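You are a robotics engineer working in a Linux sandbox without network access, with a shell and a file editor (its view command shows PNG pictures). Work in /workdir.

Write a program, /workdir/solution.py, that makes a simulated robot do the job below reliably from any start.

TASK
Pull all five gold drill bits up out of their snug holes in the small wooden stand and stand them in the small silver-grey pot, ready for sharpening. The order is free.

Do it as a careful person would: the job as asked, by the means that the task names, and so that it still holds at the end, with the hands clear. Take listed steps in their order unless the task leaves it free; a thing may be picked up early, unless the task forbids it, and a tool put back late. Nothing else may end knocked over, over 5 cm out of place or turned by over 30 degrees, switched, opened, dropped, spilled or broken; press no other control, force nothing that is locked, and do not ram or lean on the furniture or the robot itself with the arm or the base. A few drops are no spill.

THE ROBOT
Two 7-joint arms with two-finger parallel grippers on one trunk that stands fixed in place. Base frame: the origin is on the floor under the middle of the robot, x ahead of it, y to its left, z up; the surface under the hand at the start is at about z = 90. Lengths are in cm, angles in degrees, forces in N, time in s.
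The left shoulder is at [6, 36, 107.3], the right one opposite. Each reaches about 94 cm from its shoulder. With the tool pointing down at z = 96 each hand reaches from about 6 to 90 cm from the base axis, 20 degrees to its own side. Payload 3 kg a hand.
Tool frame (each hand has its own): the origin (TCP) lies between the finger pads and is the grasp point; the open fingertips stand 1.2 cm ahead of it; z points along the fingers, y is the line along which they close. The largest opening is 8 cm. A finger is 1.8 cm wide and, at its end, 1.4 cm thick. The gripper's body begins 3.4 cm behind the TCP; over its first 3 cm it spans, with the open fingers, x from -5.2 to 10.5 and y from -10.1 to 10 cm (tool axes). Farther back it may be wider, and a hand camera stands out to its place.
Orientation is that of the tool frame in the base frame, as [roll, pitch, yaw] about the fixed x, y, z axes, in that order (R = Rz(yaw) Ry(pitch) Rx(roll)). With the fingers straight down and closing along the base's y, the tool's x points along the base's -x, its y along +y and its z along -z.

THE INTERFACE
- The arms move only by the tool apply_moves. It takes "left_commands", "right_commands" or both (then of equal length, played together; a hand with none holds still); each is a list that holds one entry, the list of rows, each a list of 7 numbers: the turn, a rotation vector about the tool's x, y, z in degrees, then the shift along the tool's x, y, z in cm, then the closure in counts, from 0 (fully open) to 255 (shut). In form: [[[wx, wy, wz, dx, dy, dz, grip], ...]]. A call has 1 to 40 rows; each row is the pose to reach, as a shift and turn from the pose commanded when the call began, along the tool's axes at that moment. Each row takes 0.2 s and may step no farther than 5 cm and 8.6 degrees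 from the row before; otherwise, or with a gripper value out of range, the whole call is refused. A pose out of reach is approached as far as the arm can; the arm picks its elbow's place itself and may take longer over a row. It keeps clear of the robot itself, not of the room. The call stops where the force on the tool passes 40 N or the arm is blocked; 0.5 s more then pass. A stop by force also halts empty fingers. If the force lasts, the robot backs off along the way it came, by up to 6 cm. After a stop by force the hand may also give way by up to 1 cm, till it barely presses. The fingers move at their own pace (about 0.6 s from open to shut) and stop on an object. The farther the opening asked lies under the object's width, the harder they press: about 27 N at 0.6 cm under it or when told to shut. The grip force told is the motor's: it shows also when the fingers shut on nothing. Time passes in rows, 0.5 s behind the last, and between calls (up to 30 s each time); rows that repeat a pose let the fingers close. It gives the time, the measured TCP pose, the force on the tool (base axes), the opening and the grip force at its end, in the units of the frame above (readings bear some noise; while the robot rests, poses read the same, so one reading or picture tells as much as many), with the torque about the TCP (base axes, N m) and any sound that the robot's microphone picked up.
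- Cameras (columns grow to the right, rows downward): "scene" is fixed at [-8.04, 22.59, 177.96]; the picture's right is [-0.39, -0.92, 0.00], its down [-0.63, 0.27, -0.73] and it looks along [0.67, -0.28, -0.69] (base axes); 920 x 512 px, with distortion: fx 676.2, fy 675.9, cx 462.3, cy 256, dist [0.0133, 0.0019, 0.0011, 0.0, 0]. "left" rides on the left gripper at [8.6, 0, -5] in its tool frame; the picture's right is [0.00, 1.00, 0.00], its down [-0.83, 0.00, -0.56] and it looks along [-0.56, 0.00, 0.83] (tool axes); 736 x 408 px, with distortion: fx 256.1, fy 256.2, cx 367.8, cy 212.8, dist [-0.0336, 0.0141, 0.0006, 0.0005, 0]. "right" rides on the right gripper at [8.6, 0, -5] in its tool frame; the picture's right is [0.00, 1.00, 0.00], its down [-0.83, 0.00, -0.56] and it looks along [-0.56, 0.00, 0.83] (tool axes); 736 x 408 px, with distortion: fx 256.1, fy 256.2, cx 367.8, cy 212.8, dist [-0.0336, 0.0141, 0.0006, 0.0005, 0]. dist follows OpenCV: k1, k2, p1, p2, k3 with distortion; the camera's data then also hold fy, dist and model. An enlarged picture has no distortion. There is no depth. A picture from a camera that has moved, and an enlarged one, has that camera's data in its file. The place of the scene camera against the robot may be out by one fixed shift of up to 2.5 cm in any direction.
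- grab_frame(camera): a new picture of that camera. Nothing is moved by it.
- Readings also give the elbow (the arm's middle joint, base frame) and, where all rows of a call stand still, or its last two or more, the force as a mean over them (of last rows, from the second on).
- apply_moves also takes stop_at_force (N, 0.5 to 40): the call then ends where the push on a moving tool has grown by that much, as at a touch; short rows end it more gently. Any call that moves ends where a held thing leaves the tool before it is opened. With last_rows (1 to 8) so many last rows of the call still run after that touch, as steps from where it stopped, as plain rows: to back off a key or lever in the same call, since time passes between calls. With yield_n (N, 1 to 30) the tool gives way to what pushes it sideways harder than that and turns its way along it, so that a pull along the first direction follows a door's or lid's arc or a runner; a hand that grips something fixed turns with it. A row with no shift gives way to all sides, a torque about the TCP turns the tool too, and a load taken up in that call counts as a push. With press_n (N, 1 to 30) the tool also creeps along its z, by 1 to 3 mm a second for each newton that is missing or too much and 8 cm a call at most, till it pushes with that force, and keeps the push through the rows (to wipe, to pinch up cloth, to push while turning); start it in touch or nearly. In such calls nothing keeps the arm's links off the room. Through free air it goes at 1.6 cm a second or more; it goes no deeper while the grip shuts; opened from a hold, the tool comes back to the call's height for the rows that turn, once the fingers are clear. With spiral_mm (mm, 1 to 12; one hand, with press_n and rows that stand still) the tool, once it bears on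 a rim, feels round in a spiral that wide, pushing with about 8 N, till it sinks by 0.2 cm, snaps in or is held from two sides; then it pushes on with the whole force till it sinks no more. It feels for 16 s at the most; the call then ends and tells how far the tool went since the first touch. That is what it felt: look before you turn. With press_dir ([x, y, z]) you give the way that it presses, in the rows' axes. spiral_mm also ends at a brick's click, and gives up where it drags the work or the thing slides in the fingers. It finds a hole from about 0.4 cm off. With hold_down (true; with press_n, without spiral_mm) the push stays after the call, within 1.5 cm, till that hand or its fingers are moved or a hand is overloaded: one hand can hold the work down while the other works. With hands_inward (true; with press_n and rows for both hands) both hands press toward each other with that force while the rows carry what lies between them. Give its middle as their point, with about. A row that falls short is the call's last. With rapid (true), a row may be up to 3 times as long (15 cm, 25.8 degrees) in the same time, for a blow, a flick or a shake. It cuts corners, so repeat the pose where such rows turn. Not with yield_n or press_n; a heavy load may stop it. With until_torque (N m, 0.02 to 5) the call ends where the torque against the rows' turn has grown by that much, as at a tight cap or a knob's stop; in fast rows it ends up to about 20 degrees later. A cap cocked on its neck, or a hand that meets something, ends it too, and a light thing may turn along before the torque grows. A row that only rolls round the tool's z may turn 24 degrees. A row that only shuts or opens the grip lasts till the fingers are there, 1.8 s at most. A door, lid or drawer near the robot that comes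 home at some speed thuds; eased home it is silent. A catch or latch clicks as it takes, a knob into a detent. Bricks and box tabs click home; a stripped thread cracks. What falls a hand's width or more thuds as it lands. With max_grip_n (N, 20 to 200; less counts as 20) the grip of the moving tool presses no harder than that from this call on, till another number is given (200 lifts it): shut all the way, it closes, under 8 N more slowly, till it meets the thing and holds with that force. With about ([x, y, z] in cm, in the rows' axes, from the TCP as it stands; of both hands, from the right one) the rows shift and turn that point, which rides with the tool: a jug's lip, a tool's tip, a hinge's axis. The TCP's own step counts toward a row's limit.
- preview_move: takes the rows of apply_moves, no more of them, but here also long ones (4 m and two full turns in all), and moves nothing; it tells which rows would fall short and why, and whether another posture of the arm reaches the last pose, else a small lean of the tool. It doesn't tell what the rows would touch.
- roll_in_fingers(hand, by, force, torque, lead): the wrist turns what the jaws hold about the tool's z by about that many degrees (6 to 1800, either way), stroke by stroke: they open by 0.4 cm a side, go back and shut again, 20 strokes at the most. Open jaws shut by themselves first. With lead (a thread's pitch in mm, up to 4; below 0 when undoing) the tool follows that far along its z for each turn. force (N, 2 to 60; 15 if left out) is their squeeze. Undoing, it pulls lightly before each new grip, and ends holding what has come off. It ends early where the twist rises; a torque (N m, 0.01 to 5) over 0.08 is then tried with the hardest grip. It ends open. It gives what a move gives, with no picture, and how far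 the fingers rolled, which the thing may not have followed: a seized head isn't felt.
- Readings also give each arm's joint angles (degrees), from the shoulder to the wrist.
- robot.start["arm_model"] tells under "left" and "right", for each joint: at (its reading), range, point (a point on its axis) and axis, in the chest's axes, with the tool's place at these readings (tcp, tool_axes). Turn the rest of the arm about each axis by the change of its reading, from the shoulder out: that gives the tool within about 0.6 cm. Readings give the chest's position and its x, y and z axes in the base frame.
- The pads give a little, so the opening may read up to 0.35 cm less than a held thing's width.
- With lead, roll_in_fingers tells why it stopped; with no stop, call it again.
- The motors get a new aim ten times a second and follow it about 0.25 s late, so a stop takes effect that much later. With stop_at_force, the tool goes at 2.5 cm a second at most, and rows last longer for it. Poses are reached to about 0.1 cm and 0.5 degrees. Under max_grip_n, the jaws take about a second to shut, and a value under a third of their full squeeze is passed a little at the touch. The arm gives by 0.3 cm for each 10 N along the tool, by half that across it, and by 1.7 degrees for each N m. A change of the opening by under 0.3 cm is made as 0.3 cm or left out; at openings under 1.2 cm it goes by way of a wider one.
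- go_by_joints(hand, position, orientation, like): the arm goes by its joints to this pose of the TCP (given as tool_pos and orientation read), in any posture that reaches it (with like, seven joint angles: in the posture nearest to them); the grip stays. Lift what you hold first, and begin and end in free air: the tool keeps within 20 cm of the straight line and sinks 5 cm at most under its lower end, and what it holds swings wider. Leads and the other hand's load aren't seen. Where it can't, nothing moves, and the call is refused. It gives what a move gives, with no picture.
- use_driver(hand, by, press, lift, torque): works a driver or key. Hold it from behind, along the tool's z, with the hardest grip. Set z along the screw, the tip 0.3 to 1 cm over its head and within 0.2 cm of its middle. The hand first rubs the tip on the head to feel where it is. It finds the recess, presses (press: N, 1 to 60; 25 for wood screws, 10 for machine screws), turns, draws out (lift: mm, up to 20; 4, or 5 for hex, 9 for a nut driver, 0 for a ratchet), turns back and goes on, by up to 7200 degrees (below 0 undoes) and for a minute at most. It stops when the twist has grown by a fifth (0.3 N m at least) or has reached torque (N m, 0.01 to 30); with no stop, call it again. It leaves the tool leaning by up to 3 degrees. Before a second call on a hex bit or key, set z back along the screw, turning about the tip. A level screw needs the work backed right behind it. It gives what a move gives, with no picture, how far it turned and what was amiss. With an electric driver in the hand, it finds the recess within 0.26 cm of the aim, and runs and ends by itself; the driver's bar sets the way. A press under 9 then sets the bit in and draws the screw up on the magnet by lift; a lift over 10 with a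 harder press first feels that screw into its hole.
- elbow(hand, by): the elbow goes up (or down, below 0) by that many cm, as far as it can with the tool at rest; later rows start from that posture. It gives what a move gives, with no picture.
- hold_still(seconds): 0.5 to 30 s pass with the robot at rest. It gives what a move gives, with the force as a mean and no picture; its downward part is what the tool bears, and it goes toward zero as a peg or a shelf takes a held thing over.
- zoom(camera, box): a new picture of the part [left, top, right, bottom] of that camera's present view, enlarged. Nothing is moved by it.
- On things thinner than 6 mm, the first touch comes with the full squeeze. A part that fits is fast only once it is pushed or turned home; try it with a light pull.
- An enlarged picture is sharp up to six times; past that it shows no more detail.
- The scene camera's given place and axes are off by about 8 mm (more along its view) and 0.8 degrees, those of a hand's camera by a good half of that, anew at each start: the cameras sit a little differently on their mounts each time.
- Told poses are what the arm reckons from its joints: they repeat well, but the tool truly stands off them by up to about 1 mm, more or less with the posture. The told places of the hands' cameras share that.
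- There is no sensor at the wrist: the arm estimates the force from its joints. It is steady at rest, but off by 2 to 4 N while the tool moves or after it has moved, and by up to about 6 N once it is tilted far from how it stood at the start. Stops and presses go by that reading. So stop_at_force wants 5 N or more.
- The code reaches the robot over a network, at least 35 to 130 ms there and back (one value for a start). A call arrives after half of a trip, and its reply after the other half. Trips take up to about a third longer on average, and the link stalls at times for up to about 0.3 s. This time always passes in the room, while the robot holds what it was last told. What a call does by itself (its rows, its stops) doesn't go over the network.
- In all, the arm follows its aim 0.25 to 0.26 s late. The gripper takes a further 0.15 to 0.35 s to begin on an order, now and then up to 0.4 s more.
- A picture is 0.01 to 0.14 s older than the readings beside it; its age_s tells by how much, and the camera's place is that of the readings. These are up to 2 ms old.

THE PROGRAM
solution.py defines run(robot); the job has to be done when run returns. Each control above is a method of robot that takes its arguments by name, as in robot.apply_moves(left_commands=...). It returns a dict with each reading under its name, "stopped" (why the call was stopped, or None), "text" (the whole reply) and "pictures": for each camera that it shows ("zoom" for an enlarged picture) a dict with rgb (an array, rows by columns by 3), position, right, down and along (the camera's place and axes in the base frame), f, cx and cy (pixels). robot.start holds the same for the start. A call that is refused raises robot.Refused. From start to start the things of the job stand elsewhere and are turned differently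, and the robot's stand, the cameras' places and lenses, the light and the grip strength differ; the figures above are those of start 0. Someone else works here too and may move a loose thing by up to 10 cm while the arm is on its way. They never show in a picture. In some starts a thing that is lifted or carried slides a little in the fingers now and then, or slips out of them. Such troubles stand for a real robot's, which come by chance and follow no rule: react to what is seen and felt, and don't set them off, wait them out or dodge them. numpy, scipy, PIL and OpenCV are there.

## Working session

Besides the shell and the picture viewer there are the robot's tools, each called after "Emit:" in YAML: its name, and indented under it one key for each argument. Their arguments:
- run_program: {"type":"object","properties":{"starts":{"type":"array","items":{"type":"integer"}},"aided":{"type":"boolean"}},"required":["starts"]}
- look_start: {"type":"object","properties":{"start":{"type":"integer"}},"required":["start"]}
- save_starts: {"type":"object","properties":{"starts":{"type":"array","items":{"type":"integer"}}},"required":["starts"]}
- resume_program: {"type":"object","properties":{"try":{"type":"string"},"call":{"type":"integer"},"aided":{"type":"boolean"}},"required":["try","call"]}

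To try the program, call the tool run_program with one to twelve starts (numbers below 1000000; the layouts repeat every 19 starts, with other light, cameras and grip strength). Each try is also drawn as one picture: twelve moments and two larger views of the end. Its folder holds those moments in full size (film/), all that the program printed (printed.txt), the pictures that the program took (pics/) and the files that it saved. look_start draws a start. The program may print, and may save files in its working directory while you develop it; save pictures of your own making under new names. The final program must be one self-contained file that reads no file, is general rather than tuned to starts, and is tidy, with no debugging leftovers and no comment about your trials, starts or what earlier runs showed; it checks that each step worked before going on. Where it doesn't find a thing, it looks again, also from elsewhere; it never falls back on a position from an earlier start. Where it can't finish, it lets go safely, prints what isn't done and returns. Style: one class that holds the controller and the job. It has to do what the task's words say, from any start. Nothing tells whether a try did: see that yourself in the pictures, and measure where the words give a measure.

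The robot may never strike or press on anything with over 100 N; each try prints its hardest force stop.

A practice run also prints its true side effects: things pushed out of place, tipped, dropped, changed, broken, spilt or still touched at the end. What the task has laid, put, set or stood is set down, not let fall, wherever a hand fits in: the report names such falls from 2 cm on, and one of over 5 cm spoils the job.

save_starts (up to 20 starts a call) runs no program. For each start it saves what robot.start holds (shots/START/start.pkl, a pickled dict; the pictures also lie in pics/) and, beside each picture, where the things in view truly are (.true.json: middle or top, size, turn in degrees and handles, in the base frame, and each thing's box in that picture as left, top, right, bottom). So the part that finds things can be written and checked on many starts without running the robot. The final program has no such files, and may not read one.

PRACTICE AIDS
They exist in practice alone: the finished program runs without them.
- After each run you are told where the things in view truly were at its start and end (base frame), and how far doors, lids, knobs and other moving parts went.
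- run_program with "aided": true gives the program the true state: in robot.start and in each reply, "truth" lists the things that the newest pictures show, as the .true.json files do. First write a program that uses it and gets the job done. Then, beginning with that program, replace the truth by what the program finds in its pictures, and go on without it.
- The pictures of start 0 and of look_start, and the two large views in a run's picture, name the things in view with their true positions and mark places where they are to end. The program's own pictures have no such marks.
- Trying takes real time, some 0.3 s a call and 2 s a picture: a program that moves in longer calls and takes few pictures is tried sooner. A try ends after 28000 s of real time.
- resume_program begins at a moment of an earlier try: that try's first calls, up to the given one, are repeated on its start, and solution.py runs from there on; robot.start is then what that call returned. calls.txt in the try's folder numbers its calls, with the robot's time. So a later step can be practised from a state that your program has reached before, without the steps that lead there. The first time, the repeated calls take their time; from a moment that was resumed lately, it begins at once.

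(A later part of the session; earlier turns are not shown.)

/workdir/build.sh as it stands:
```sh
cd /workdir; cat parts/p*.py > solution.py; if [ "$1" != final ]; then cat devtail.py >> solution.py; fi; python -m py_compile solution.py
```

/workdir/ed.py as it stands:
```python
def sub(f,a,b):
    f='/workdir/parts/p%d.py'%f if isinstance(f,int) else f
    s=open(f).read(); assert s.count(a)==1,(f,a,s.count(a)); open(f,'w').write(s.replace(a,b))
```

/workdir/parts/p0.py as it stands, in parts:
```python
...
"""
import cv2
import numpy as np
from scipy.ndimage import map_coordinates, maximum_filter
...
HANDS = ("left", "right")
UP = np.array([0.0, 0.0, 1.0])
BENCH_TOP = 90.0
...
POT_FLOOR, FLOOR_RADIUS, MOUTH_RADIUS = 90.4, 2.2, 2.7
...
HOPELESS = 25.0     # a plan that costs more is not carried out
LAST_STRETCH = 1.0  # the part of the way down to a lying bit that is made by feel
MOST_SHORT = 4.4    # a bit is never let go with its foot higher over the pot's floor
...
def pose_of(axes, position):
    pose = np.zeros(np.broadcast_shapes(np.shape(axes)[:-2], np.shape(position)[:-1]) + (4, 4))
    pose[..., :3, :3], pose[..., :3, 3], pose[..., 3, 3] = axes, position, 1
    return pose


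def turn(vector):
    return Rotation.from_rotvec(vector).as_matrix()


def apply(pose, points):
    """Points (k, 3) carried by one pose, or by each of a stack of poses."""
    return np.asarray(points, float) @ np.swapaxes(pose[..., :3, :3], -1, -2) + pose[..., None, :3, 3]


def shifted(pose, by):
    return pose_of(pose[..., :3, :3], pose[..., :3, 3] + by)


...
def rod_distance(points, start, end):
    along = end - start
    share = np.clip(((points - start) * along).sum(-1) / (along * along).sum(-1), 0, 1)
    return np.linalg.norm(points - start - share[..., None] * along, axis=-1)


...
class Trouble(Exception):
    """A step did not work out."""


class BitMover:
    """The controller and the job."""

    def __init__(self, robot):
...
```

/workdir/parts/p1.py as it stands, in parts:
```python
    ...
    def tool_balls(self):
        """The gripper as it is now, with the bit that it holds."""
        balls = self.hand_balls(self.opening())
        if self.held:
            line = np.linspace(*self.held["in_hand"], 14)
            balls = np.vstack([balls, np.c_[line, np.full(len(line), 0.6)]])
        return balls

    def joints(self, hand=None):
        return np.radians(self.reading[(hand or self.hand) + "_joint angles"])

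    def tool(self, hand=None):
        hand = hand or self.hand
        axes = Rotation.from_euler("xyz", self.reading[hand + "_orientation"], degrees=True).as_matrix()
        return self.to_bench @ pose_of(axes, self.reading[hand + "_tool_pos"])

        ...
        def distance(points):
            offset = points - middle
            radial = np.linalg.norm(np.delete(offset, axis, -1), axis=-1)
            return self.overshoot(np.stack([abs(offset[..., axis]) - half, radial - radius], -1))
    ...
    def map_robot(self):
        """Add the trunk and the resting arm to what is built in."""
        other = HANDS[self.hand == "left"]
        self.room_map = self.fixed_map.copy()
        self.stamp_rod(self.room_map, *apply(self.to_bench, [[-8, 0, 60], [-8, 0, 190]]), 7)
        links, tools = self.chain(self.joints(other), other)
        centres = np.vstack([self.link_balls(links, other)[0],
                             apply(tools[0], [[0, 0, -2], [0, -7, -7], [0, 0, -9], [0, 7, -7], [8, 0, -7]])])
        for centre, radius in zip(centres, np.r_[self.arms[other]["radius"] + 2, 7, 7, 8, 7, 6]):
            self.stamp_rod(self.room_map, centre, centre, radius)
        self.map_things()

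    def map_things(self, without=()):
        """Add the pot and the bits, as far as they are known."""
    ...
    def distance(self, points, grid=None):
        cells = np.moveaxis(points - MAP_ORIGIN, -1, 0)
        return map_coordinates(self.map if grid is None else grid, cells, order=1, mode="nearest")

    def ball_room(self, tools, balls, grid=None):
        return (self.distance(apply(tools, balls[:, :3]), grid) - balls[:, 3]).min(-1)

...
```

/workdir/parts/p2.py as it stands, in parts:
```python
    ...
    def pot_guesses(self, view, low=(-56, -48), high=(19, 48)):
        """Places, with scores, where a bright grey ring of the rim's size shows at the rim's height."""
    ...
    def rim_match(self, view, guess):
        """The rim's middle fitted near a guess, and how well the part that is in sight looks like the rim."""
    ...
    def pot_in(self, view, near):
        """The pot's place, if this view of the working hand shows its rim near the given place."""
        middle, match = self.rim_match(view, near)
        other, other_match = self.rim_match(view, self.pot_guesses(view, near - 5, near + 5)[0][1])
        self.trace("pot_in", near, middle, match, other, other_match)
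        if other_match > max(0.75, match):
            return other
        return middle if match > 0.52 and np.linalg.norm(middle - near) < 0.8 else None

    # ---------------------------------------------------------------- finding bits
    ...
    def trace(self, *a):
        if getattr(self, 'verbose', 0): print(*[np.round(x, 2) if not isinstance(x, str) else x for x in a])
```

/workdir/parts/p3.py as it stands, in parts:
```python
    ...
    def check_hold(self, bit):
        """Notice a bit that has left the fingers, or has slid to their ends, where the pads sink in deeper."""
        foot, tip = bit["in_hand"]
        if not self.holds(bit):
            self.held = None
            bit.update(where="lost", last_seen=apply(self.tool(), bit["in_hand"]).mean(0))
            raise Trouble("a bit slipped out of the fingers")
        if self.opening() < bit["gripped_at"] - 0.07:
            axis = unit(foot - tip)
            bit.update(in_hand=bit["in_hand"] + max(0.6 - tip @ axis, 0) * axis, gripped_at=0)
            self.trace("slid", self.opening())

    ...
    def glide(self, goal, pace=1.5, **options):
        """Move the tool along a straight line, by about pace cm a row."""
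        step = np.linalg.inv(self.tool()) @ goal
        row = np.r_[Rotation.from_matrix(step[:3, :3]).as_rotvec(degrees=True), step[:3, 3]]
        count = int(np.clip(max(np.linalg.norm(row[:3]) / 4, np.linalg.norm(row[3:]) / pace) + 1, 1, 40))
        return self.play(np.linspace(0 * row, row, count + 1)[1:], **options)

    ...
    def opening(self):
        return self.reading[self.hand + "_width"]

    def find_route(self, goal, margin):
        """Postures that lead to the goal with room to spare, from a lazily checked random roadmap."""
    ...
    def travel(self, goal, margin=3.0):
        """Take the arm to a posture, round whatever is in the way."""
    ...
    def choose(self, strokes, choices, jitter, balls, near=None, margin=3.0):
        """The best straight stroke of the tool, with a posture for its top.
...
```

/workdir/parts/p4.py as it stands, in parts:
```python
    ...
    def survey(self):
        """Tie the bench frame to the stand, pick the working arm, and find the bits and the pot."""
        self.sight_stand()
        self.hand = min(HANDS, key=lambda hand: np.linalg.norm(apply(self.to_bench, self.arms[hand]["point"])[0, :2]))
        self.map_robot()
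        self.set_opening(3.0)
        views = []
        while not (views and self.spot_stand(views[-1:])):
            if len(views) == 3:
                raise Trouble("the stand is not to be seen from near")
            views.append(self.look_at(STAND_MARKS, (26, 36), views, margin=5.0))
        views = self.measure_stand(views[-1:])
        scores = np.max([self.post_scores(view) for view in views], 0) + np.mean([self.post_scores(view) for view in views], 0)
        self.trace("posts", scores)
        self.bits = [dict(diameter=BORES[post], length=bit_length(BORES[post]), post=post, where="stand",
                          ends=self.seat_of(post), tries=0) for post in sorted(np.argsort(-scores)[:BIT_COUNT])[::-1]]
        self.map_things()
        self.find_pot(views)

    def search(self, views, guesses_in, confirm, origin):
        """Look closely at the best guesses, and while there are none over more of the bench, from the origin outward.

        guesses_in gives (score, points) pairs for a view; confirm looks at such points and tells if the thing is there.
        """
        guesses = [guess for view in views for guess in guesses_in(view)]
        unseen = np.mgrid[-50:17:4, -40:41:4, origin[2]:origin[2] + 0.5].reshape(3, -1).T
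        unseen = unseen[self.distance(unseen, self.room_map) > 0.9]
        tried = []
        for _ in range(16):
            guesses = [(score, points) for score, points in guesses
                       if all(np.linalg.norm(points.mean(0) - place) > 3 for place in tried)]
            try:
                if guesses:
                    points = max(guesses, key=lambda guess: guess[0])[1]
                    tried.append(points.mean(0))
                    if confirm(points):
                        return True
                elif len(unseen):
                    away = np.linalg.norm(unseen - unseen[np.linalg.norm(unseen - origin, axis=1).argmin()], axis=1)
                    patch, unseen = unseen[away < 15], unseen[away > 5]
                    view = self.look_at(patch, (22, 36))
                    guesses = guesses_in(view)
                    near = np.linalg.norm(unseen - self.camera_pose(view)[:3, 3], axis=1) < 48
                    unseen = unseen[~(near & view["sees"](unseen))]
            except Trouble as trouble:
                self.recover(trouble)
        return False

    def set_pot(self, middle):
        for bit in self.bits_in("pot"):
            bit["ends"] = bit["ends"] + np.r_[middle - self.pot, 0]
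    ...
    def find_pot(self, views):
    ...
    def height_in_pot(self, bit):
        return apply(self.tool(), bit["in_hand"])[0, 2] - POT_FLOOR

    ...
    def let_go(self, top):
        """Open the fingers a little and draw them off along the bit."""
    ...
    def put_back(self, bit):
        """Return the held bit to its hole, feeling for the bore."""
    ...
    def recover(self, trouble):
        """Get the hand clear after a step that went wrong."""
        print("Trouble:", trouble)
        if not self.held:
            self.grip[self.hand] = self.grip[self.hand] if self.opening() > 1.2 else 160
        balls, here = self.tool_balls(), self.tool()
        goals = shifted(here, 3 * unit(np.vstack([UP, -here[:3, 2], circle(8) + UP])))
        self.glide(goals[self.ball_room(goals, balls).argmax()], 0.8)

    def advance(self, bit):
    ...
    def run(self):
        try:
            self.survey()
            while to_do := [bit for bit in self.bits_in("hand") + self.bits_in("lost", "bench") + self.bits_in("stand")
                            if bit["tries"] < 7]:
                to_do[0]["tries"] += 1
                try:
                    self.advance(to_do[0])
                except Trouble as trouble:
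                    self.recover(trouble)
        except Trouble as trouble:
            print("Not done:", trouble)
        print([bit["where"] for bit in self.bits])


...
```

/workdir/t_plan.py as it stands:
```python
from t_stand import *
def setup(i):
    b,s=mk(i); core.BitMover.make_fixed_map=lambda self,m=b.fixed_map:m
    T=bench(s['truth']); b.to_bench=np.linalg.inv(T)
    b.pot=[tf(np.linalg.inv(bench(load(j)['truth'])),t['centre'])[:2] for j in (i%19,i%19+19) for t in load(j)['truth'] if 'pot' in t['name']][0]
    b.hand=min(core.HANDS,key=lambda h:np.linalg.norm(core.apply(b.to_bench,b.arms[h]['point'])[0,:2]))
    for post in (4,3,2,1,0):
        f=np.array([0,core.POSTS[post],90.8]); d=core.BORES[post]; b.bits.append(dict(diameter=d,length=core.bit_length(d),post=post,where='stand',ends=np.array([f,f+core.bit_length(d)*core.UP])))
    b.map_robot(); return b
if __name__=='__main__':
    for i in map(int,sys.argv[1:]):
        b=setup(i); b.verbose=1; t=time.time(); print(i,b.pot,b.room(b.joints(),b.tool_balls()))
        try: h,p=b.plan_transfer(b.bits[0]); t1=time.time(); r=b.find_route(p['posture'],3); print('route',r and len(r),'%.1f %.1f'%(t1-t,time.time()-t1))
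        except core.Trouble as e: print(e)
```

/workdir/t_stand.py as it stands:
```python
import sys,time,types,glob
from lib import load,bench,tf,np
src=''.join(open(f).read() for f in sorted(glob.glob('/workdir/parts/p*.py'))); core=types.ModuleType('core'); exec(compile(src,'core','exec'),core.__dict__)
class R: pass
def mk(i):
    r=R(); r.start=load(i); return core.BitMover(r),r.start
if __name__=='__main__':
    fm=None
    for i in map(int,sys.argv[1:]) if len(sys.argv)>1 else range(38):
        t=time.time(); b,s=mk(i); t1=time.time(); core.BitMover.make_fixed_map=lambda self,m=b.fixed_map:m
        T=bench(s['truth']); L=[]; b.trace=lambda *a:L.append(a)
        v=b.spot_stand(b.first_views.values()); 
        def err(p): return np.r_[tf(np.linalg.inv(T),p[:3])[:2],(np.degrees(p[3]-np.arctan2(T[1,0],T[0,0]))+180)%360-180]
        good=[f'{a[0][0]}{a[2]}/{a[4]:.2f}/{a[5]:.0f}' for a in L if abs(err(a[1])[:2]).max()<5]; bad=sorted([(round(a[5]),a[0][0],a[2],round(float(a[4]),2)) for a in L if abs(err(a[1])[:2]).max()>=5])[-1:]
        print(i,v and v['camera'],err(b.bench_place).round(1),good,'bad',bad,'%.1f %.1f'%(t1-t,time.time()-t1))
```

```bash
cd /workdir && python - <<'EOF'
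from ed import sub
sub(2,'''        middle, match = self.rim_match(view, near)
        other, other_match = self.rim_match(view, self.pot_guesses(view, near - 5, near + 5)[0][1])
        self.trace("pot_in", near, middle, match, other, other_match)
        if other_match > max(0.75, match):
            return other
        return middle if match > 0.52 and np.linalg.norm(middle - near) < 0.8 else None
''','''        fits = [self.rim_match(view, guess) for guess in (near, self.pot_guesses(view, near - 5, near + 5)[0][1])]
        self.trace("pot_in", near, *fits[0], *fits[1])
        fits = [(middle, match) for middle, match in fits if match > (0.52 if np.linalg.norm(middle - near) < 0.8 else 0.72)]
        return max(fits, key=lambda fit: fit[1])[0] if fits else None
''')
sub(0,'''    """A step did not work out."""
''','''    """A step did not work out."""


class Slip(Trouble):
    """The held bit has left the fingers."""
''')
sub(0,'''import cv2
''','''from contextlib import suppress

import cv2
''')
sub(0,'''LAST_STRETCH =''','''MOST_TRIES = 9      # for each bit
LAST_STRETCH =''')
sub(3,'''raise Trouble("a bit slipped''','''raise Slip("a bit slipped''')
sub(1,'''np.r_[self.arms[other]["radius"] + 2, 7, 7, 8, 7, 6]''','''np.r_[self.arms[other]["radius"] + 3, 8, 8, 9, 8, 7]''')
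sub(1,'''        other = HANDS[self.hand == "left"]
''','''        other = self.other_hand()
''')
sub(1,'''    def joints(self, hand=None):
''','''    def other_hand(self):
        return HANDS[self.hand == "left"]

    def shoulder(self, hand):
        return apply(self.to_bench, self.arms[hand]["point"])[0]

    def joints(self, hand=None):
''')
sub(4,'''np.linalg.norm(apply(self.to_bench, self.arms[hand]["point"])[0, :2]))''','''np.linalg.norm(self.shoulder(hand)[:2]))''')
sub(4,'''        self.map_things()
        self.find_pot(views)

''','''        self.park_other_arm()
        self.find_pot(views)

    def park_other_arm(self):
        """Draw the resting arm back, if it hangs near the stretch of bench that the working arm needs."""
        worker, shoulder = self.hand, self.shoulder(self.hand)

        def nearness(tools):
            return np.min([rod_distance(tools[..., :3, 3], shoulder + 15 * UP, np.array([x, y, 125]))
                           for x, y in ((0, 0), (-30, 15), (-30, -12))], 0)

        def strokes(choices):
            reach, height = np.clip(choices[:, 1:2], 25, 50), np.clip(choices[:, 2:3], 15, 30)
            outward = turn(choices[:, :1] * UP) @ self.to_bench[:3, :3]
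            tools = pose_of(turn(choices[:, 3:] * UP) @ np.diag([-1, 1, -1]),
                            self.shoulder(self.hand) + reach * outward[:, :, 0] + height * UP)
            return tools, tools, 0.15 * np.maximum(45 - nearness(tools), 0) + 9 * np.maximum(abs(choices[:, 0]) - 1.1, 0)

        self.trace("idle", nearness(self.tool(self.other_hand())))
        if nearness(self.tool(self.other_hand())) < 32:
            self.hand = self.other_hand()
            self.map_robot()
            choices = self.random.uniform([-1.1, 25, 15, -np.pi], [1.1, 50, 30, np.pi], (1500, 4))
            plan = self.choose(strokes, choices, np.array([0.1, 3, 3, 0.2]), self.tool_balls(), margin=6.0)
            self.trace("park", plan["cost"], plan["choice"], nearness(plan["top"]))
            if plan["cost"] < HOPELESS:
                with suppress(Trouble):
                    self.travel(plan["posture"], 6.0)
            self.hand = worker
        self.map_robot()

''')
sub(4,'''        unseen = np.mgrid[-50:17:4, -40:41:4, origin[2]:origin[2] + 0.5].reshape(3, -1).T
        unseen = unseen[self.distance(unseen, self.room_map) > 0.9]
''','''        unseen = np.mgrid[-50:17:4, -36:41:4, origin[2]:origin[2] + 0.5].reshape(3, -1).T
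        unseen = unseen[np.min([self.distance(unseen * [1, 1, 0] + z * UP, self.room_map) for z in (97, 108, 125)], 0) > 1.5]
''')
sub(4,'''            except Trouble as trouble:
                self.recover(trouble)
        return False
''','''            except Slip:
                raise
            except Trouble as trouble:
                self.recover(trouble)
        return False
''')
sub(4,'''        if not self.held:
            self.grip[self.hand] = self.grip[self.hand] if self.opening() > 1.2 else 160
''','')
sub(4,'''        self.glide(goals[self.ball_room(goals, balls).argmax()], 0.8)
''','''        with suppress(Trouble):
            self.glide(goals[self.ball_room(goals, balls).argmax()], 0.8)

    def give_up(self):
        """Get rid of a held bit: back into its hole, else straight down onto what is under it."""
        for _ in range(2):
            with suppress(Trouble):
                if self.held:
                    self.put_back(self.held)
        with suppress(Trouble):
            if self.held:
                here = self.tool()
                self.glide(shifted(here, (BENCH_TOP - POT_FLOOR - self.height_in_pot(self.held)) * UP), 1.0, stop_at_force=7)
                self.let_go(here)
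''')
sub(4,'''                            if bit["tries"] < 7]:''','''                            if bit["tries"] < MOST_TRIES]:''')
sub(4,'''                    self.recover(trouble)
        except Trouble as trouble:
            print("Not done:"''','''                    self.recover(trouble)
                if to_do[0]["tries"] >= MOST_TRIES:
                    self.give_up()
        except Trouble as trouble:
            print("Not done:"''')
EOF
cat > t_park.py <<'EOF'
from t_plan import *
import multiprocessing as mp
def one(i):
    b=setup(i); L=[]; b.trace=lambda *a:L.append(a); R=[]
    b.travel=lambda q,m:R.append((b.find_route(q,m) or [],np.degrees(q-b.joints()).round()))
    b.park_other_arm()
    return '%d %s %.0f'%(i,b.hand[0],L[0][1])+(' park c%.1f %s n%.0f r%d'%(L[1][1],L[1][2].round(1)[:3],L[1][3],len(R[0][0])) if R else '')
if __name__=='__main__':
    with mp.Pool(2) as p: print(' | '.join(p.map(one,range(38))))
EOF
sh build.sh; OMP_NUM_THREADS=1 python t_park.py
```

```text
0 l 78 | 1 l 59 | 2 l 30 park c0.2 [ 0.8 41.2 29. ] n46 r2 | 3 l 25 park c0.3 [ 0.4 31.1 27.7] n45 r2 | 4 r 45 | 5 l 42 | 6 r 26 park c0.3 [ 0.1 48.4 30.2] n46 r2 | 7 l 67 | 8 l 55 | 9 l 26 park c0.2 [ 0.4 31.2 30.1] n46 r2 | 10 l 34 | 11 l 55 | 12 r 52 | 13 l 33 | 14 r 16 park c0.3 [ 0.2 49.  23.7] n46 r1 | 15 l 42 | 16 l 57 | 17 r 36 | 18 l 25 park c0.3 [ 0.2 37.2 23.2] n45 r2 | 19 l 78 | 20 l 19 park c0.4 [ 0.  26.5 26.3] n45 r3 | 21 l 33 | 22 l 22 park c0.3 [ 0.3 34.4 29.2] n45 r3 | 23 r 42 | 24 l 40 | 25 r 18 park c0.2 [ 0.2 49.2 19.2] n46 r1 | 26 l 67 | 27 l 54 | 28 l 25 park c0.3 [ 0.4 30.9 29.3] n45 r2 | 29 l 34 | 30 l 55 | 31 r 60 | 32 l 30 park c0.2 [ 0.5 50.7 26.7] n47 r1 | 33 r 19 park c0.3 [ 0.2 49.8 14.5] n46 r1 | 34 l 47 | 35 l 16 park c0.4 [-0.2 35.5 27.3] n46 r4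 | 36 r 37 | 37 l 21 park c0.3 [ 0.3 36.  30.5] n45 r3
```

```bash
cd /workdir; ls; cat parts/p0.py parts/p1.py
```

```text
__pycache__
armmodel.py
build.sh
cams.py
det.py
devtail.py
ed.py
handviews.pkl
lib.py
moved.py
ov1.py
ov2.py
ov3.py
overlay.py
parts
parts_old1
phys0.pkl
pics
plan_dev.py
potfit.py
pv.py
rep.py
runs
shots
sm.py
solution.py
standfit.py
start0
summ.py
summ2.py
survey0.pkl
survey1.pkl
t_flat.py
t_loose.py
t_park.py
t_plan.py
t_pot.py
t_ref.py
t_rim.py
t_rod.py
t_stand.py
tr.py
tri.py
"""Pull five drill bits out of their wooden stand and stand them in the small grey pot.

All work is done in the bench frame, which the cameras tie to the screwed-down stand:
x points to the wall, y along the row of posts toward the small bores, z up from the floor.
Lengths are in cm, angles in radians, poses are 4 x 4 matrices.
"""
from contextlib import suppress

import cv2
import numpy as np
from scipy.ndimage import map_coordinates, maximum_filter
from scipy.optimize import least_squares
from scipy.sparse.csgraph import dijkstra
from scipy.spatial.distance import cdist
from scipy.spatial.transform import Rotation

HANDS = ("left", "right")
UP = np.array([0.0, 0.0, 1.0])
BENCH_TOP = 90.0
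BIT_COUNT = 5
SHANK = 0.38  # the share of a bit's length, from its foot, that is dark

# The stand: a plank with a row of bored posts.
PLANK = np.array([-2.5, 2.5, -8.0, 14.0, BENCH_TOP, 90.8])
POSTS = np.arange(-6.0, 13.0, 3.0)
BORES = np.linspace(1.0, 0.4, 7)
POST_RADIUS, POST_TOP = 1.4, 94.8
STAND_MARKS = np.array([[x, y, z] for x in (-1.5, 1.5) for y in (-7, 3, 13) for z in (96, 103)])

# The pot: a thin tapered wall with a bright rim.
RIM_RADIUS, RIM_HEIGHT = 2.9, 98.42
POT_FLOOR, FLOOR_RADIUS, MOUTH_RADIUS = 90.4, 2.2, 2.7

# What is built in round the stand. Boxes are (x0, x1, y0, y1, z0, z1).
FIXED_BOXES = [
    (-52, 19, -130, 130, 60, BENCH_TOP), (19, 40, -130, 130, 60, 200),       # bench, wall
    (-2.5, 19, -16, 130, 149.5, 200), (4, 19, -6, -4, 141, 150),             # shelf
    (-41, -3, -40, -18, 90, 93), (-39, -19, -39, -19, 106, 109),             # drill press
    (-26.5, -24, -38, -20, 109, 111.5), (-19, -6, -33.5, -24.5, 102, 109),
    (-37, -4, -35.5, -22.5, 134.5, 152), (-37.5, 9, -37, -21, 151, 162),
    (-27, -23, -23, -20, 141, 145), (-41, -36, -31, -27, 141, 147),
    (-39, -21, 22, 40, 90, 91), (-37, -23, 24, 38, 91, 100),                 # buffing machine
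    (-38, -35, 25, 37, 105, 112), (-40, -37, 30, 32, 93.5, 97),
    (-50, -40, -5, 3, 90, 91), (-12, 2, 26, 40, 90, 94),                     # low things on the bench
    (0, 19, -70, -40, 90, 111), (-45, -15, -84, -62, 90, 112),               # cans, tapper
    (-40, -26, -84, -66, 112, 130),
    tuple(PLANK), (-POST_RADIUS, POST_RADIUS, -7.4, 13.4, 90, POST_TOP)]     # the stand
# Cylinders are (axis, middle, radius, half length).
FIXED_CYLINDERS = [
    (1, (-30, 10, 106), 7.5, 1.25), (1, (-30, 10, 106), 2.6, 1.75),          # buffing machine
    (1, (-30, 31, 106), 0.85, 21), (1, (-30, 31, 106), 6.6, 7.6),
    (1, (-30, 31, 106), 5.3, 9), (1, (-30, 52, 106), 7.5, 1.5),
    (2, (-10.5, -29, 114), 3.1, 21), (2, (2.5, -29, 142), 6.5, 10),          # drill press
    (2, (-30, -29, 127), 6.8, 8), (2, (-47, 11, 92.4), 2.4, 2.4)]
# Rods are (one end, other end, radius).
FIXED_RODS = [((-23, 30, 94), (17, 23.5, 107), 0.8), ((-30, -29, 113), (-30, -29, 120), 0.5)]

# The distance map has cells of 1 cm and holds distances up to FAR.
MAP_ORIGIN, MAP_SHAPE, FAR = np.array([-105, -110, 70]), (131, 201, 115), 13.0

# About how far each joint moves the arm's outer parts for each radian.
LEVERS = np.array([60, 60, 45, 45, 22, 25, 14])

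HOPELESS = 25.0     # a plan that costs more is not carried out
MOST_TRIES = 9      # for each bit
LAST_STRETCH = 1.0  # the part of the way down to a lying bit that is made by feel
MOST_SHORT = 4.4    # a bit is never let go with its foot higher over the pot's floor


def unit(v):
    return v / np.maximum(np.linalg.norm(v, axis=-1, keepdims=True), 1e-9)


def circle(count):
    angle = np.arange(count) * 2 * np.pi / count
    return np.stack([np.cos(angle), np.sin(angle), 0 * angle], 1)


def pose_of(axes, position):
    pose = np.zeros(np.broadcast_shapes(np.shape(axes)[:-2], np.shape(position)[:-1]) + (4, 4))
    pose[..., :3, :3], pose[..., :3, 3], pose[..., 3, 3] = axes, position, 1
    return pose


def turn(vector):
    return Rotation.from_rotvec(vector).as_matrix()


def apply(pose, points):
    """Points (k, 3) carried by one pose, or by each of a stack of poses."""
    return np.asarray(points, float) @ np.swapaxes(pose[..., :3, :3], -1, -2) + pose[..., None, :3, 3]


def shifted(pose, by):
    return pose_of(pose[..., :3, :3], pose[..., :3, 3] + by)


def rod_frame(foot, axis, side):
    """A frame at a rod's foot with z along the rod and y toward the given side."""
    across = unit(np.cross(side, axis))
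    return pose_of(np.stack(np.broadcast_arrays(across, np.cross(axis, across), axis), -1), foot)


def rod_distance(points, start, end):
    along = end - start
    share = np.clip(((points - start) * along).sum(-1) / (along * along).sum(-1), 0, 1)
    return np.linalg.norm(points - start - share[..., None] * along, axis=-1)


def sample(image, pixels, outside=0.0):
    return map_coordinates(image, [pixels[..., 1], pixels[..., 0]], order=1, cval=outside)


def peaks(score, spacing, count):
    """Indices of the highest local maxima of an array."""
    found = np.argwhere(score == maximum_filter(score, spacing))
    return found[np.argsort(-score[tuple(found.T)])[:count]]


def bit_length(diameter):
    return 5.5 + 8 * diameter


class Trouble(Exception):
    """A step did not work out."""


class Slip(Trouble):
    """The held bit has left the fingers."""


class BitMover:
    """The controller and the job."""

    def __init__(self, robot):
        self.robot = robot
        self.reading = dict(robot.start)
        self.random = np.random.default_rng(1)
        self.bench_place, self.to_bench = np.zeros(4), np.eye(4)
        self.mounts = {name: np.zeros(6) for name in HANDS + ("scene",)}
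        self.first_views = {name: self.make_view(name, picture) for name, picture in robot.start["pictures"].items()}
        self.arms = {hand: self.make_arm(hand) for hand in HANDS}
        self.hand = HANDS[0]
        self.grip = {hand: 0 for hand in HANDS}
        self.bits = []
        self.held = None
        self.pot = None
        self.fixed_map = self.room_map = self.map = self.make_fixed_map()

    # ---------------------------------------------------------------- the arms' geometry

    def make_arm(self, hand):
        """Joint axes, limits and a covering of balls, at the arm's start posture in the base frame."""
        start = self.robot.start
        model = start["arm_model"][hand]
        chest = pose_of(np.transpose(start["chest axes"]), start["chest position"])
        axis = unit(np.array(model["axis"]) @ chest[:3, :3].T)
        point = apply(chest, model["point"])
        tool = chest @ pose_of(Rotation.from_matrix(np.transpose(model["tool_axes"])).as_matrix(), model["tcp"])
        side = np.sign(axis[0, 2])
        shoulder, elbow, wrist, flange = point[[0, 3, 4, 6]]
        upper = unit(point[2] - shoulder)
        fore = axis[4] * np.sign(axis[4] @ (wrist - elbow))
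        back = -tool[:3, 2]
        balls = [(0, shoulder - k * UP, 7.0) for k in (10, 18, 26)]
        balls += [(1, shoulder + k * axis[1], 6.2) for k in (-7, 0, 7)]
        balls += [(1, shoulder + k * upper, 6.3) for k in (9, 16, 23)]
        balls += [(2, (shoulder + 25 * upper + elbow) / 2 + k * axis[3], 5.5) for k in (-3, 3)]
        balls += [(3, elbow + k * axis[3], 5.8) for k in (-6, 0, 6)]
        balls += [(3, (wrist - 31.4 * fore + elbow) / 2 + k * axis[3], 5.5) for k in (-3, 3)]
        balls += [(3, wrist - k * fore, 6.0) for k in (29.4, 25.4)]
        balls += [(4, wrist - a * fore + side * b * axis[5], r) for a, b, r in (
            (22, 0, 6), (18, 3, 5.5), (14, 6.5, 4.3), (10.5, 8, 4), (7, 8.5, 4.3), (3.5, 8, 5), (0, 7.5, 5.7), (0, 4, 5.7))]
        balls += [(5, wrist, 5.4), (5, (wrist + flange + 10.7 * back) / 2, 5.2)]
        balls += [(5, flange + k * back, 5.0) for k in (9.7, 14.2)]
        link, centre, radius = map(np.array, zip(*balls))
        return dict(axis=axis, point=point, zero=np.radians(model["at"]), limits=np.radians(model["range"]),
                    camera=np.linalg.inv(self.tool(hand)) @ self.first_views[hand]["pose"],
                    tool=tool, side=side, link=link, centre=np.c_[centre, np.ones(len(link))], radius=radius)

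    def hand_balls(self, opening, hand=None):
        """Balls (x, y, z, radius) in the tool frame that cover the gripper; the first twelve are the fingers."""
        balls = []
        for side in (-1, 1):
            balls += [(x, side * (opening / 2 + 0.72), z, 0.75) for x in (-0.35, 0.35) for z in (0.55, -0.1)]
            balls += [(0, side * (opening / 2 + 1.5), -1.5, 1.05), (0, side * (opening / 2 + 1.7), -2.8, 1.15)]
        balls += [(x, y, -4.3, 0.85) for x in (-1, 1) for y in np.linspace(-9.4, 9.4, 13)]
        balls += [(0, y, z, r) for z, r in ((-6, 2.2), (-8.7, 2.7)) for y in np.linspace(r - 10.5, 10.5 - r, 7)]
        balls += [(x, y, z, 1.2) for x in (-1.1, 1.1) for y in (-9.2, 9.2) for z in (-6, -8, -10)]
        balls += [(-4.25, y, z, 1.45) for y in (-0.7, 0.7) for z in (-5.7, -7.5)]
        balls += [(x, 0, 0.4 * x - 10.7, 0.85) for x in (3.5, 5, 6.5)] + [(9.4, 0, -6.8, 2.1)]
        balls += [(x, y, -13.6, 2.5) for x in (-1.3, 1.3) for y in (4.5, 7)] + [(0, 0, -13.8, 4.9), (0, -8, -11.8, 2.6)]
        return np.array(balls) * [1, -self.arms[hand or self.hand]["side"], 1, 1]

    def tool_balls(self):
        """The gripper as it is now, with the bit that it holds."""
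        balls = self.hand_balls(self.opening())
        if self.held:
            line = np.linspace(*self.held["in_hand"], 14)
            balls = np.vstack([balls, np.c_[line, np.full(len(line), 0.6)]])
        return balls

    def other_hand(self):
        return HANDS[self.hand == "left"]

    def shoulder(self, hand):
        return apply(self.to_bench, self.arms[hand]["point"])[0]

    def joints(self, hand=None):
        return np.radians(self.reading[(hand or self.hand) + "_joint angles"])

    def tool(self, hand=None):
        hand = hand or self.hand
        axes = Rotation.from_euler("xyz", self.reading[hand + "_orientation"], degrees=True).as_matrix()
        return self.to_bench @ pose_of(axes, self.reading[hand + "_tool_pos"])

    def chain(self, postures, hand=None):
        """For each posture, how its seven links have moved, and the tool's pose."""
        arm = self.arms[hand or self.hand]
        frame, links = self.to_bench, []
        for axis, point, angle in zip(arm["axis"], arm["point"], (np.atleast_2d(postures) - arm["zero"]).T):
            axes = turn(angle[:, None] * axis)
            frame = frame @ pose_of(axes, point - axes @ point)
            links.append(frame)
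        return np.stack(links, 1), frame @ arm["tool"]

    def solve(self, postures, goals, rounds=30):
        """Damped least-squares inverse kinematics: postures that keep off the limits, and which of them arrived."""
        arm = self.arms[self.hand]
        low, high = arm["limits"].T + [[0.2], [-0.2]]
        for _ in range(rounds):
            links, tools = self.chain(postures)
            axes = np.einsum("nkij,kj->nki", links[..., :3, :3], arm["axis"])
            points = np.einsum("nkij,kj->nki", links[..., :3, :3], arm["point"]) + links[..., :3, 3]
            twist = Rotation.from_matrix(goals[..., :3, :3] @ tools[:, :3, :3].transpose(0, 2, 1)).as_rotvec()
            error = np.hstack([(goals[..., :3, 3] - tools[:, :3, 3]) / 30, twist])
            jacobian = np.concatenate([np.cross(axes, tools[:, None, :3, 3] - points) / 30, axes], 2)
            gram = jacobian.transpose(0, 2, 1) @ jacobian + 0.002 * np.eye(6)
            step = (jacobian @ np.linalg.solve(gram, error[..., None]))[..., 0]
            postures = np.clip(postures + step / np.maximum(1, abs(step).max(1, keepdims=True) / 0.4), low, high)
        return postures, abs(error).max(1) < 0.003

    def link_balls(self, links, hand=None):
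        arm = self.arms[hand or self.hand]
        return np.einsum("nkij,kj->nki", links[:, arm["link"], :3], arm["centre"])

    # ---------------------------------------------------------------- free room

    @staticmethod
    def stamp(grid, low, high, distance):
        """Enter a solid that lies between two corners, given its distance function, into a map."""
        first = np.clip(np.floor(low - FAR - MAP_ORIGIN), 0, MAP_SHAPE).astype(int)
        last = np.clip(np.ceil(high + FAR + 1 - MAP_ORIGIN), 0, MAP_SHAPE).astype(int)
        window = tuple(map(slice, first, last))
        if (last > first).all():
            points = np.stack(np.mgrid[window], -1).astype(np.float32) + MAP_ORIGIN.astype(np.float32)
            grid[window] = np.minimum(grid[window], distance(points))

    @staticmethod
    def overshoot(excess):
        return np.linalg.norm(np.maximum(excess, 0), axis=-1) + np.minimum(excess.max(-1), 0)

    def stamp_box(self, grid, box):
        low, high = np.array(box[::2], float), np.array(box[1::2], float)
        self.stamp(grid, low, high, lambda p: self.overshoot(np.maximum(low - p, p - high)))

    def stamp_cylinder(self, grid, axis, middle, radius, half):
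        reach = np.where(np.arange(3) == axis, half, radius)

        def distance(points):
            offset = points - middle
            radial = np.linalg.norm(np.delete(offset, axis, -1), axis=-1)
            return self.overshoot(np.stack([abs(offset[..., axis]) - half, radial - radius], -1))
        self.stamp(grid, middle - reach, middle + reach, distance)

    def stamp_rod(self, grid, start, end, radius):
        start, end = np.array(start, float), np.array(end, float) + 1e-3
        self.stamp(grid, np.minimum(start, end) - radius, np.maximum(start, end) + radius,
                   lambda p: rod_distance(p, start, end) - radius)

    def make_fixed_map(self):
        grid = np.full(MAP_SHAPE, FAR, np.float32)
        for box in FIXED_BOXES:
            self.stamp_box(grid, box)
        for cylinder in FIXED_CYLINDERS:
            self.stamp_cylinder(grid, *cylinder)
        for rod in FIXED_RODS:
            self.stamp_rod(grid, *rod)
        return grid

    def map_robot(self):
        """Add the trunk and the resting arm to what is built in."""
        other = self.other_hand()
        self.room_map = self.fixed_map.copy()
        self.stamp_rod(self.room_map, *apply(self.to_bench, [[-8, 0, 60], [-8, 0, 190]]), 7)
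        links, tools = self.chain(self.joints(other), other)
        centres = np.vstack([self.link_balls(links, other)[0],
                             apply(tools[0], [[0, 0, -2], [0, -7, -7], [0, 0, -9], [0, 7, -7], [8, 0, -7]])])
        for centre, radius in zip(centres, np.r_[self.arms[other]["radius"] + 3, 8, 8, 9, 8, 7]):
            self.stamp_rod(self.room_map, centre, centre, radius)
        self.map_things()

    def map_things(self, without=()):
        """Add the pot and the bits, as far as they are known."""
        self.map = self.room_map.copy()
        if self.pot is not None:
            self.stamp_cylinder(self.map, 2, np.r_[self.pot, 94.25], 3.0, 4.25)
        for bit in self.bits:
            if bit["ends"] is not None and not any(bit is other for other in without):
                self.stamp_rod(self.map, *bit["ends"], bit["diameter"] / 2)

    def distance(self, points, grid=None):
        cells = np.moveaxis(points - MAP_ORIGIN, -1, 0)
        return map_coordinates(self.map if grid is None else grid, cells, order=1, mode="nearest")

    def ball_room(self, tools, balls, grid=None):
        return (self.distance(apply(tools, balls[:, :3]), grid) - balls[:, 3]).min(-1)

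    def arm_room(self, links, tools):
        """The least gap of the arm's links to the room, and of the hand to its own arm."""
        arm = self.arms[self.hand]
        centres = self.link_balls(links)
        gap = (self.distance(centres) - arm["radius"])[:, arm["link"] > 1].min(1) - 0.7
        corners = apply(tools, [[9.4, 0, -6.8], [0, -8.5, -9], [0, 8.5, -9], [0, 0, 0], [0, 0, 10]])
        inner = arm["link"] < 5
        apart = np.linalg.norm(corners[:, :, None] - centres[:, None, inner], axis=-1) - arm["radius"][inner] - 3.5
        return np.minimum(gap, 3 * apart.min((1, 2)))

    def room(self, postures, balls):
        links, tools = self.chain(postures)
        return np.minimum(self.arm_room(links, tools), self.ball_room(tools, balls))
```

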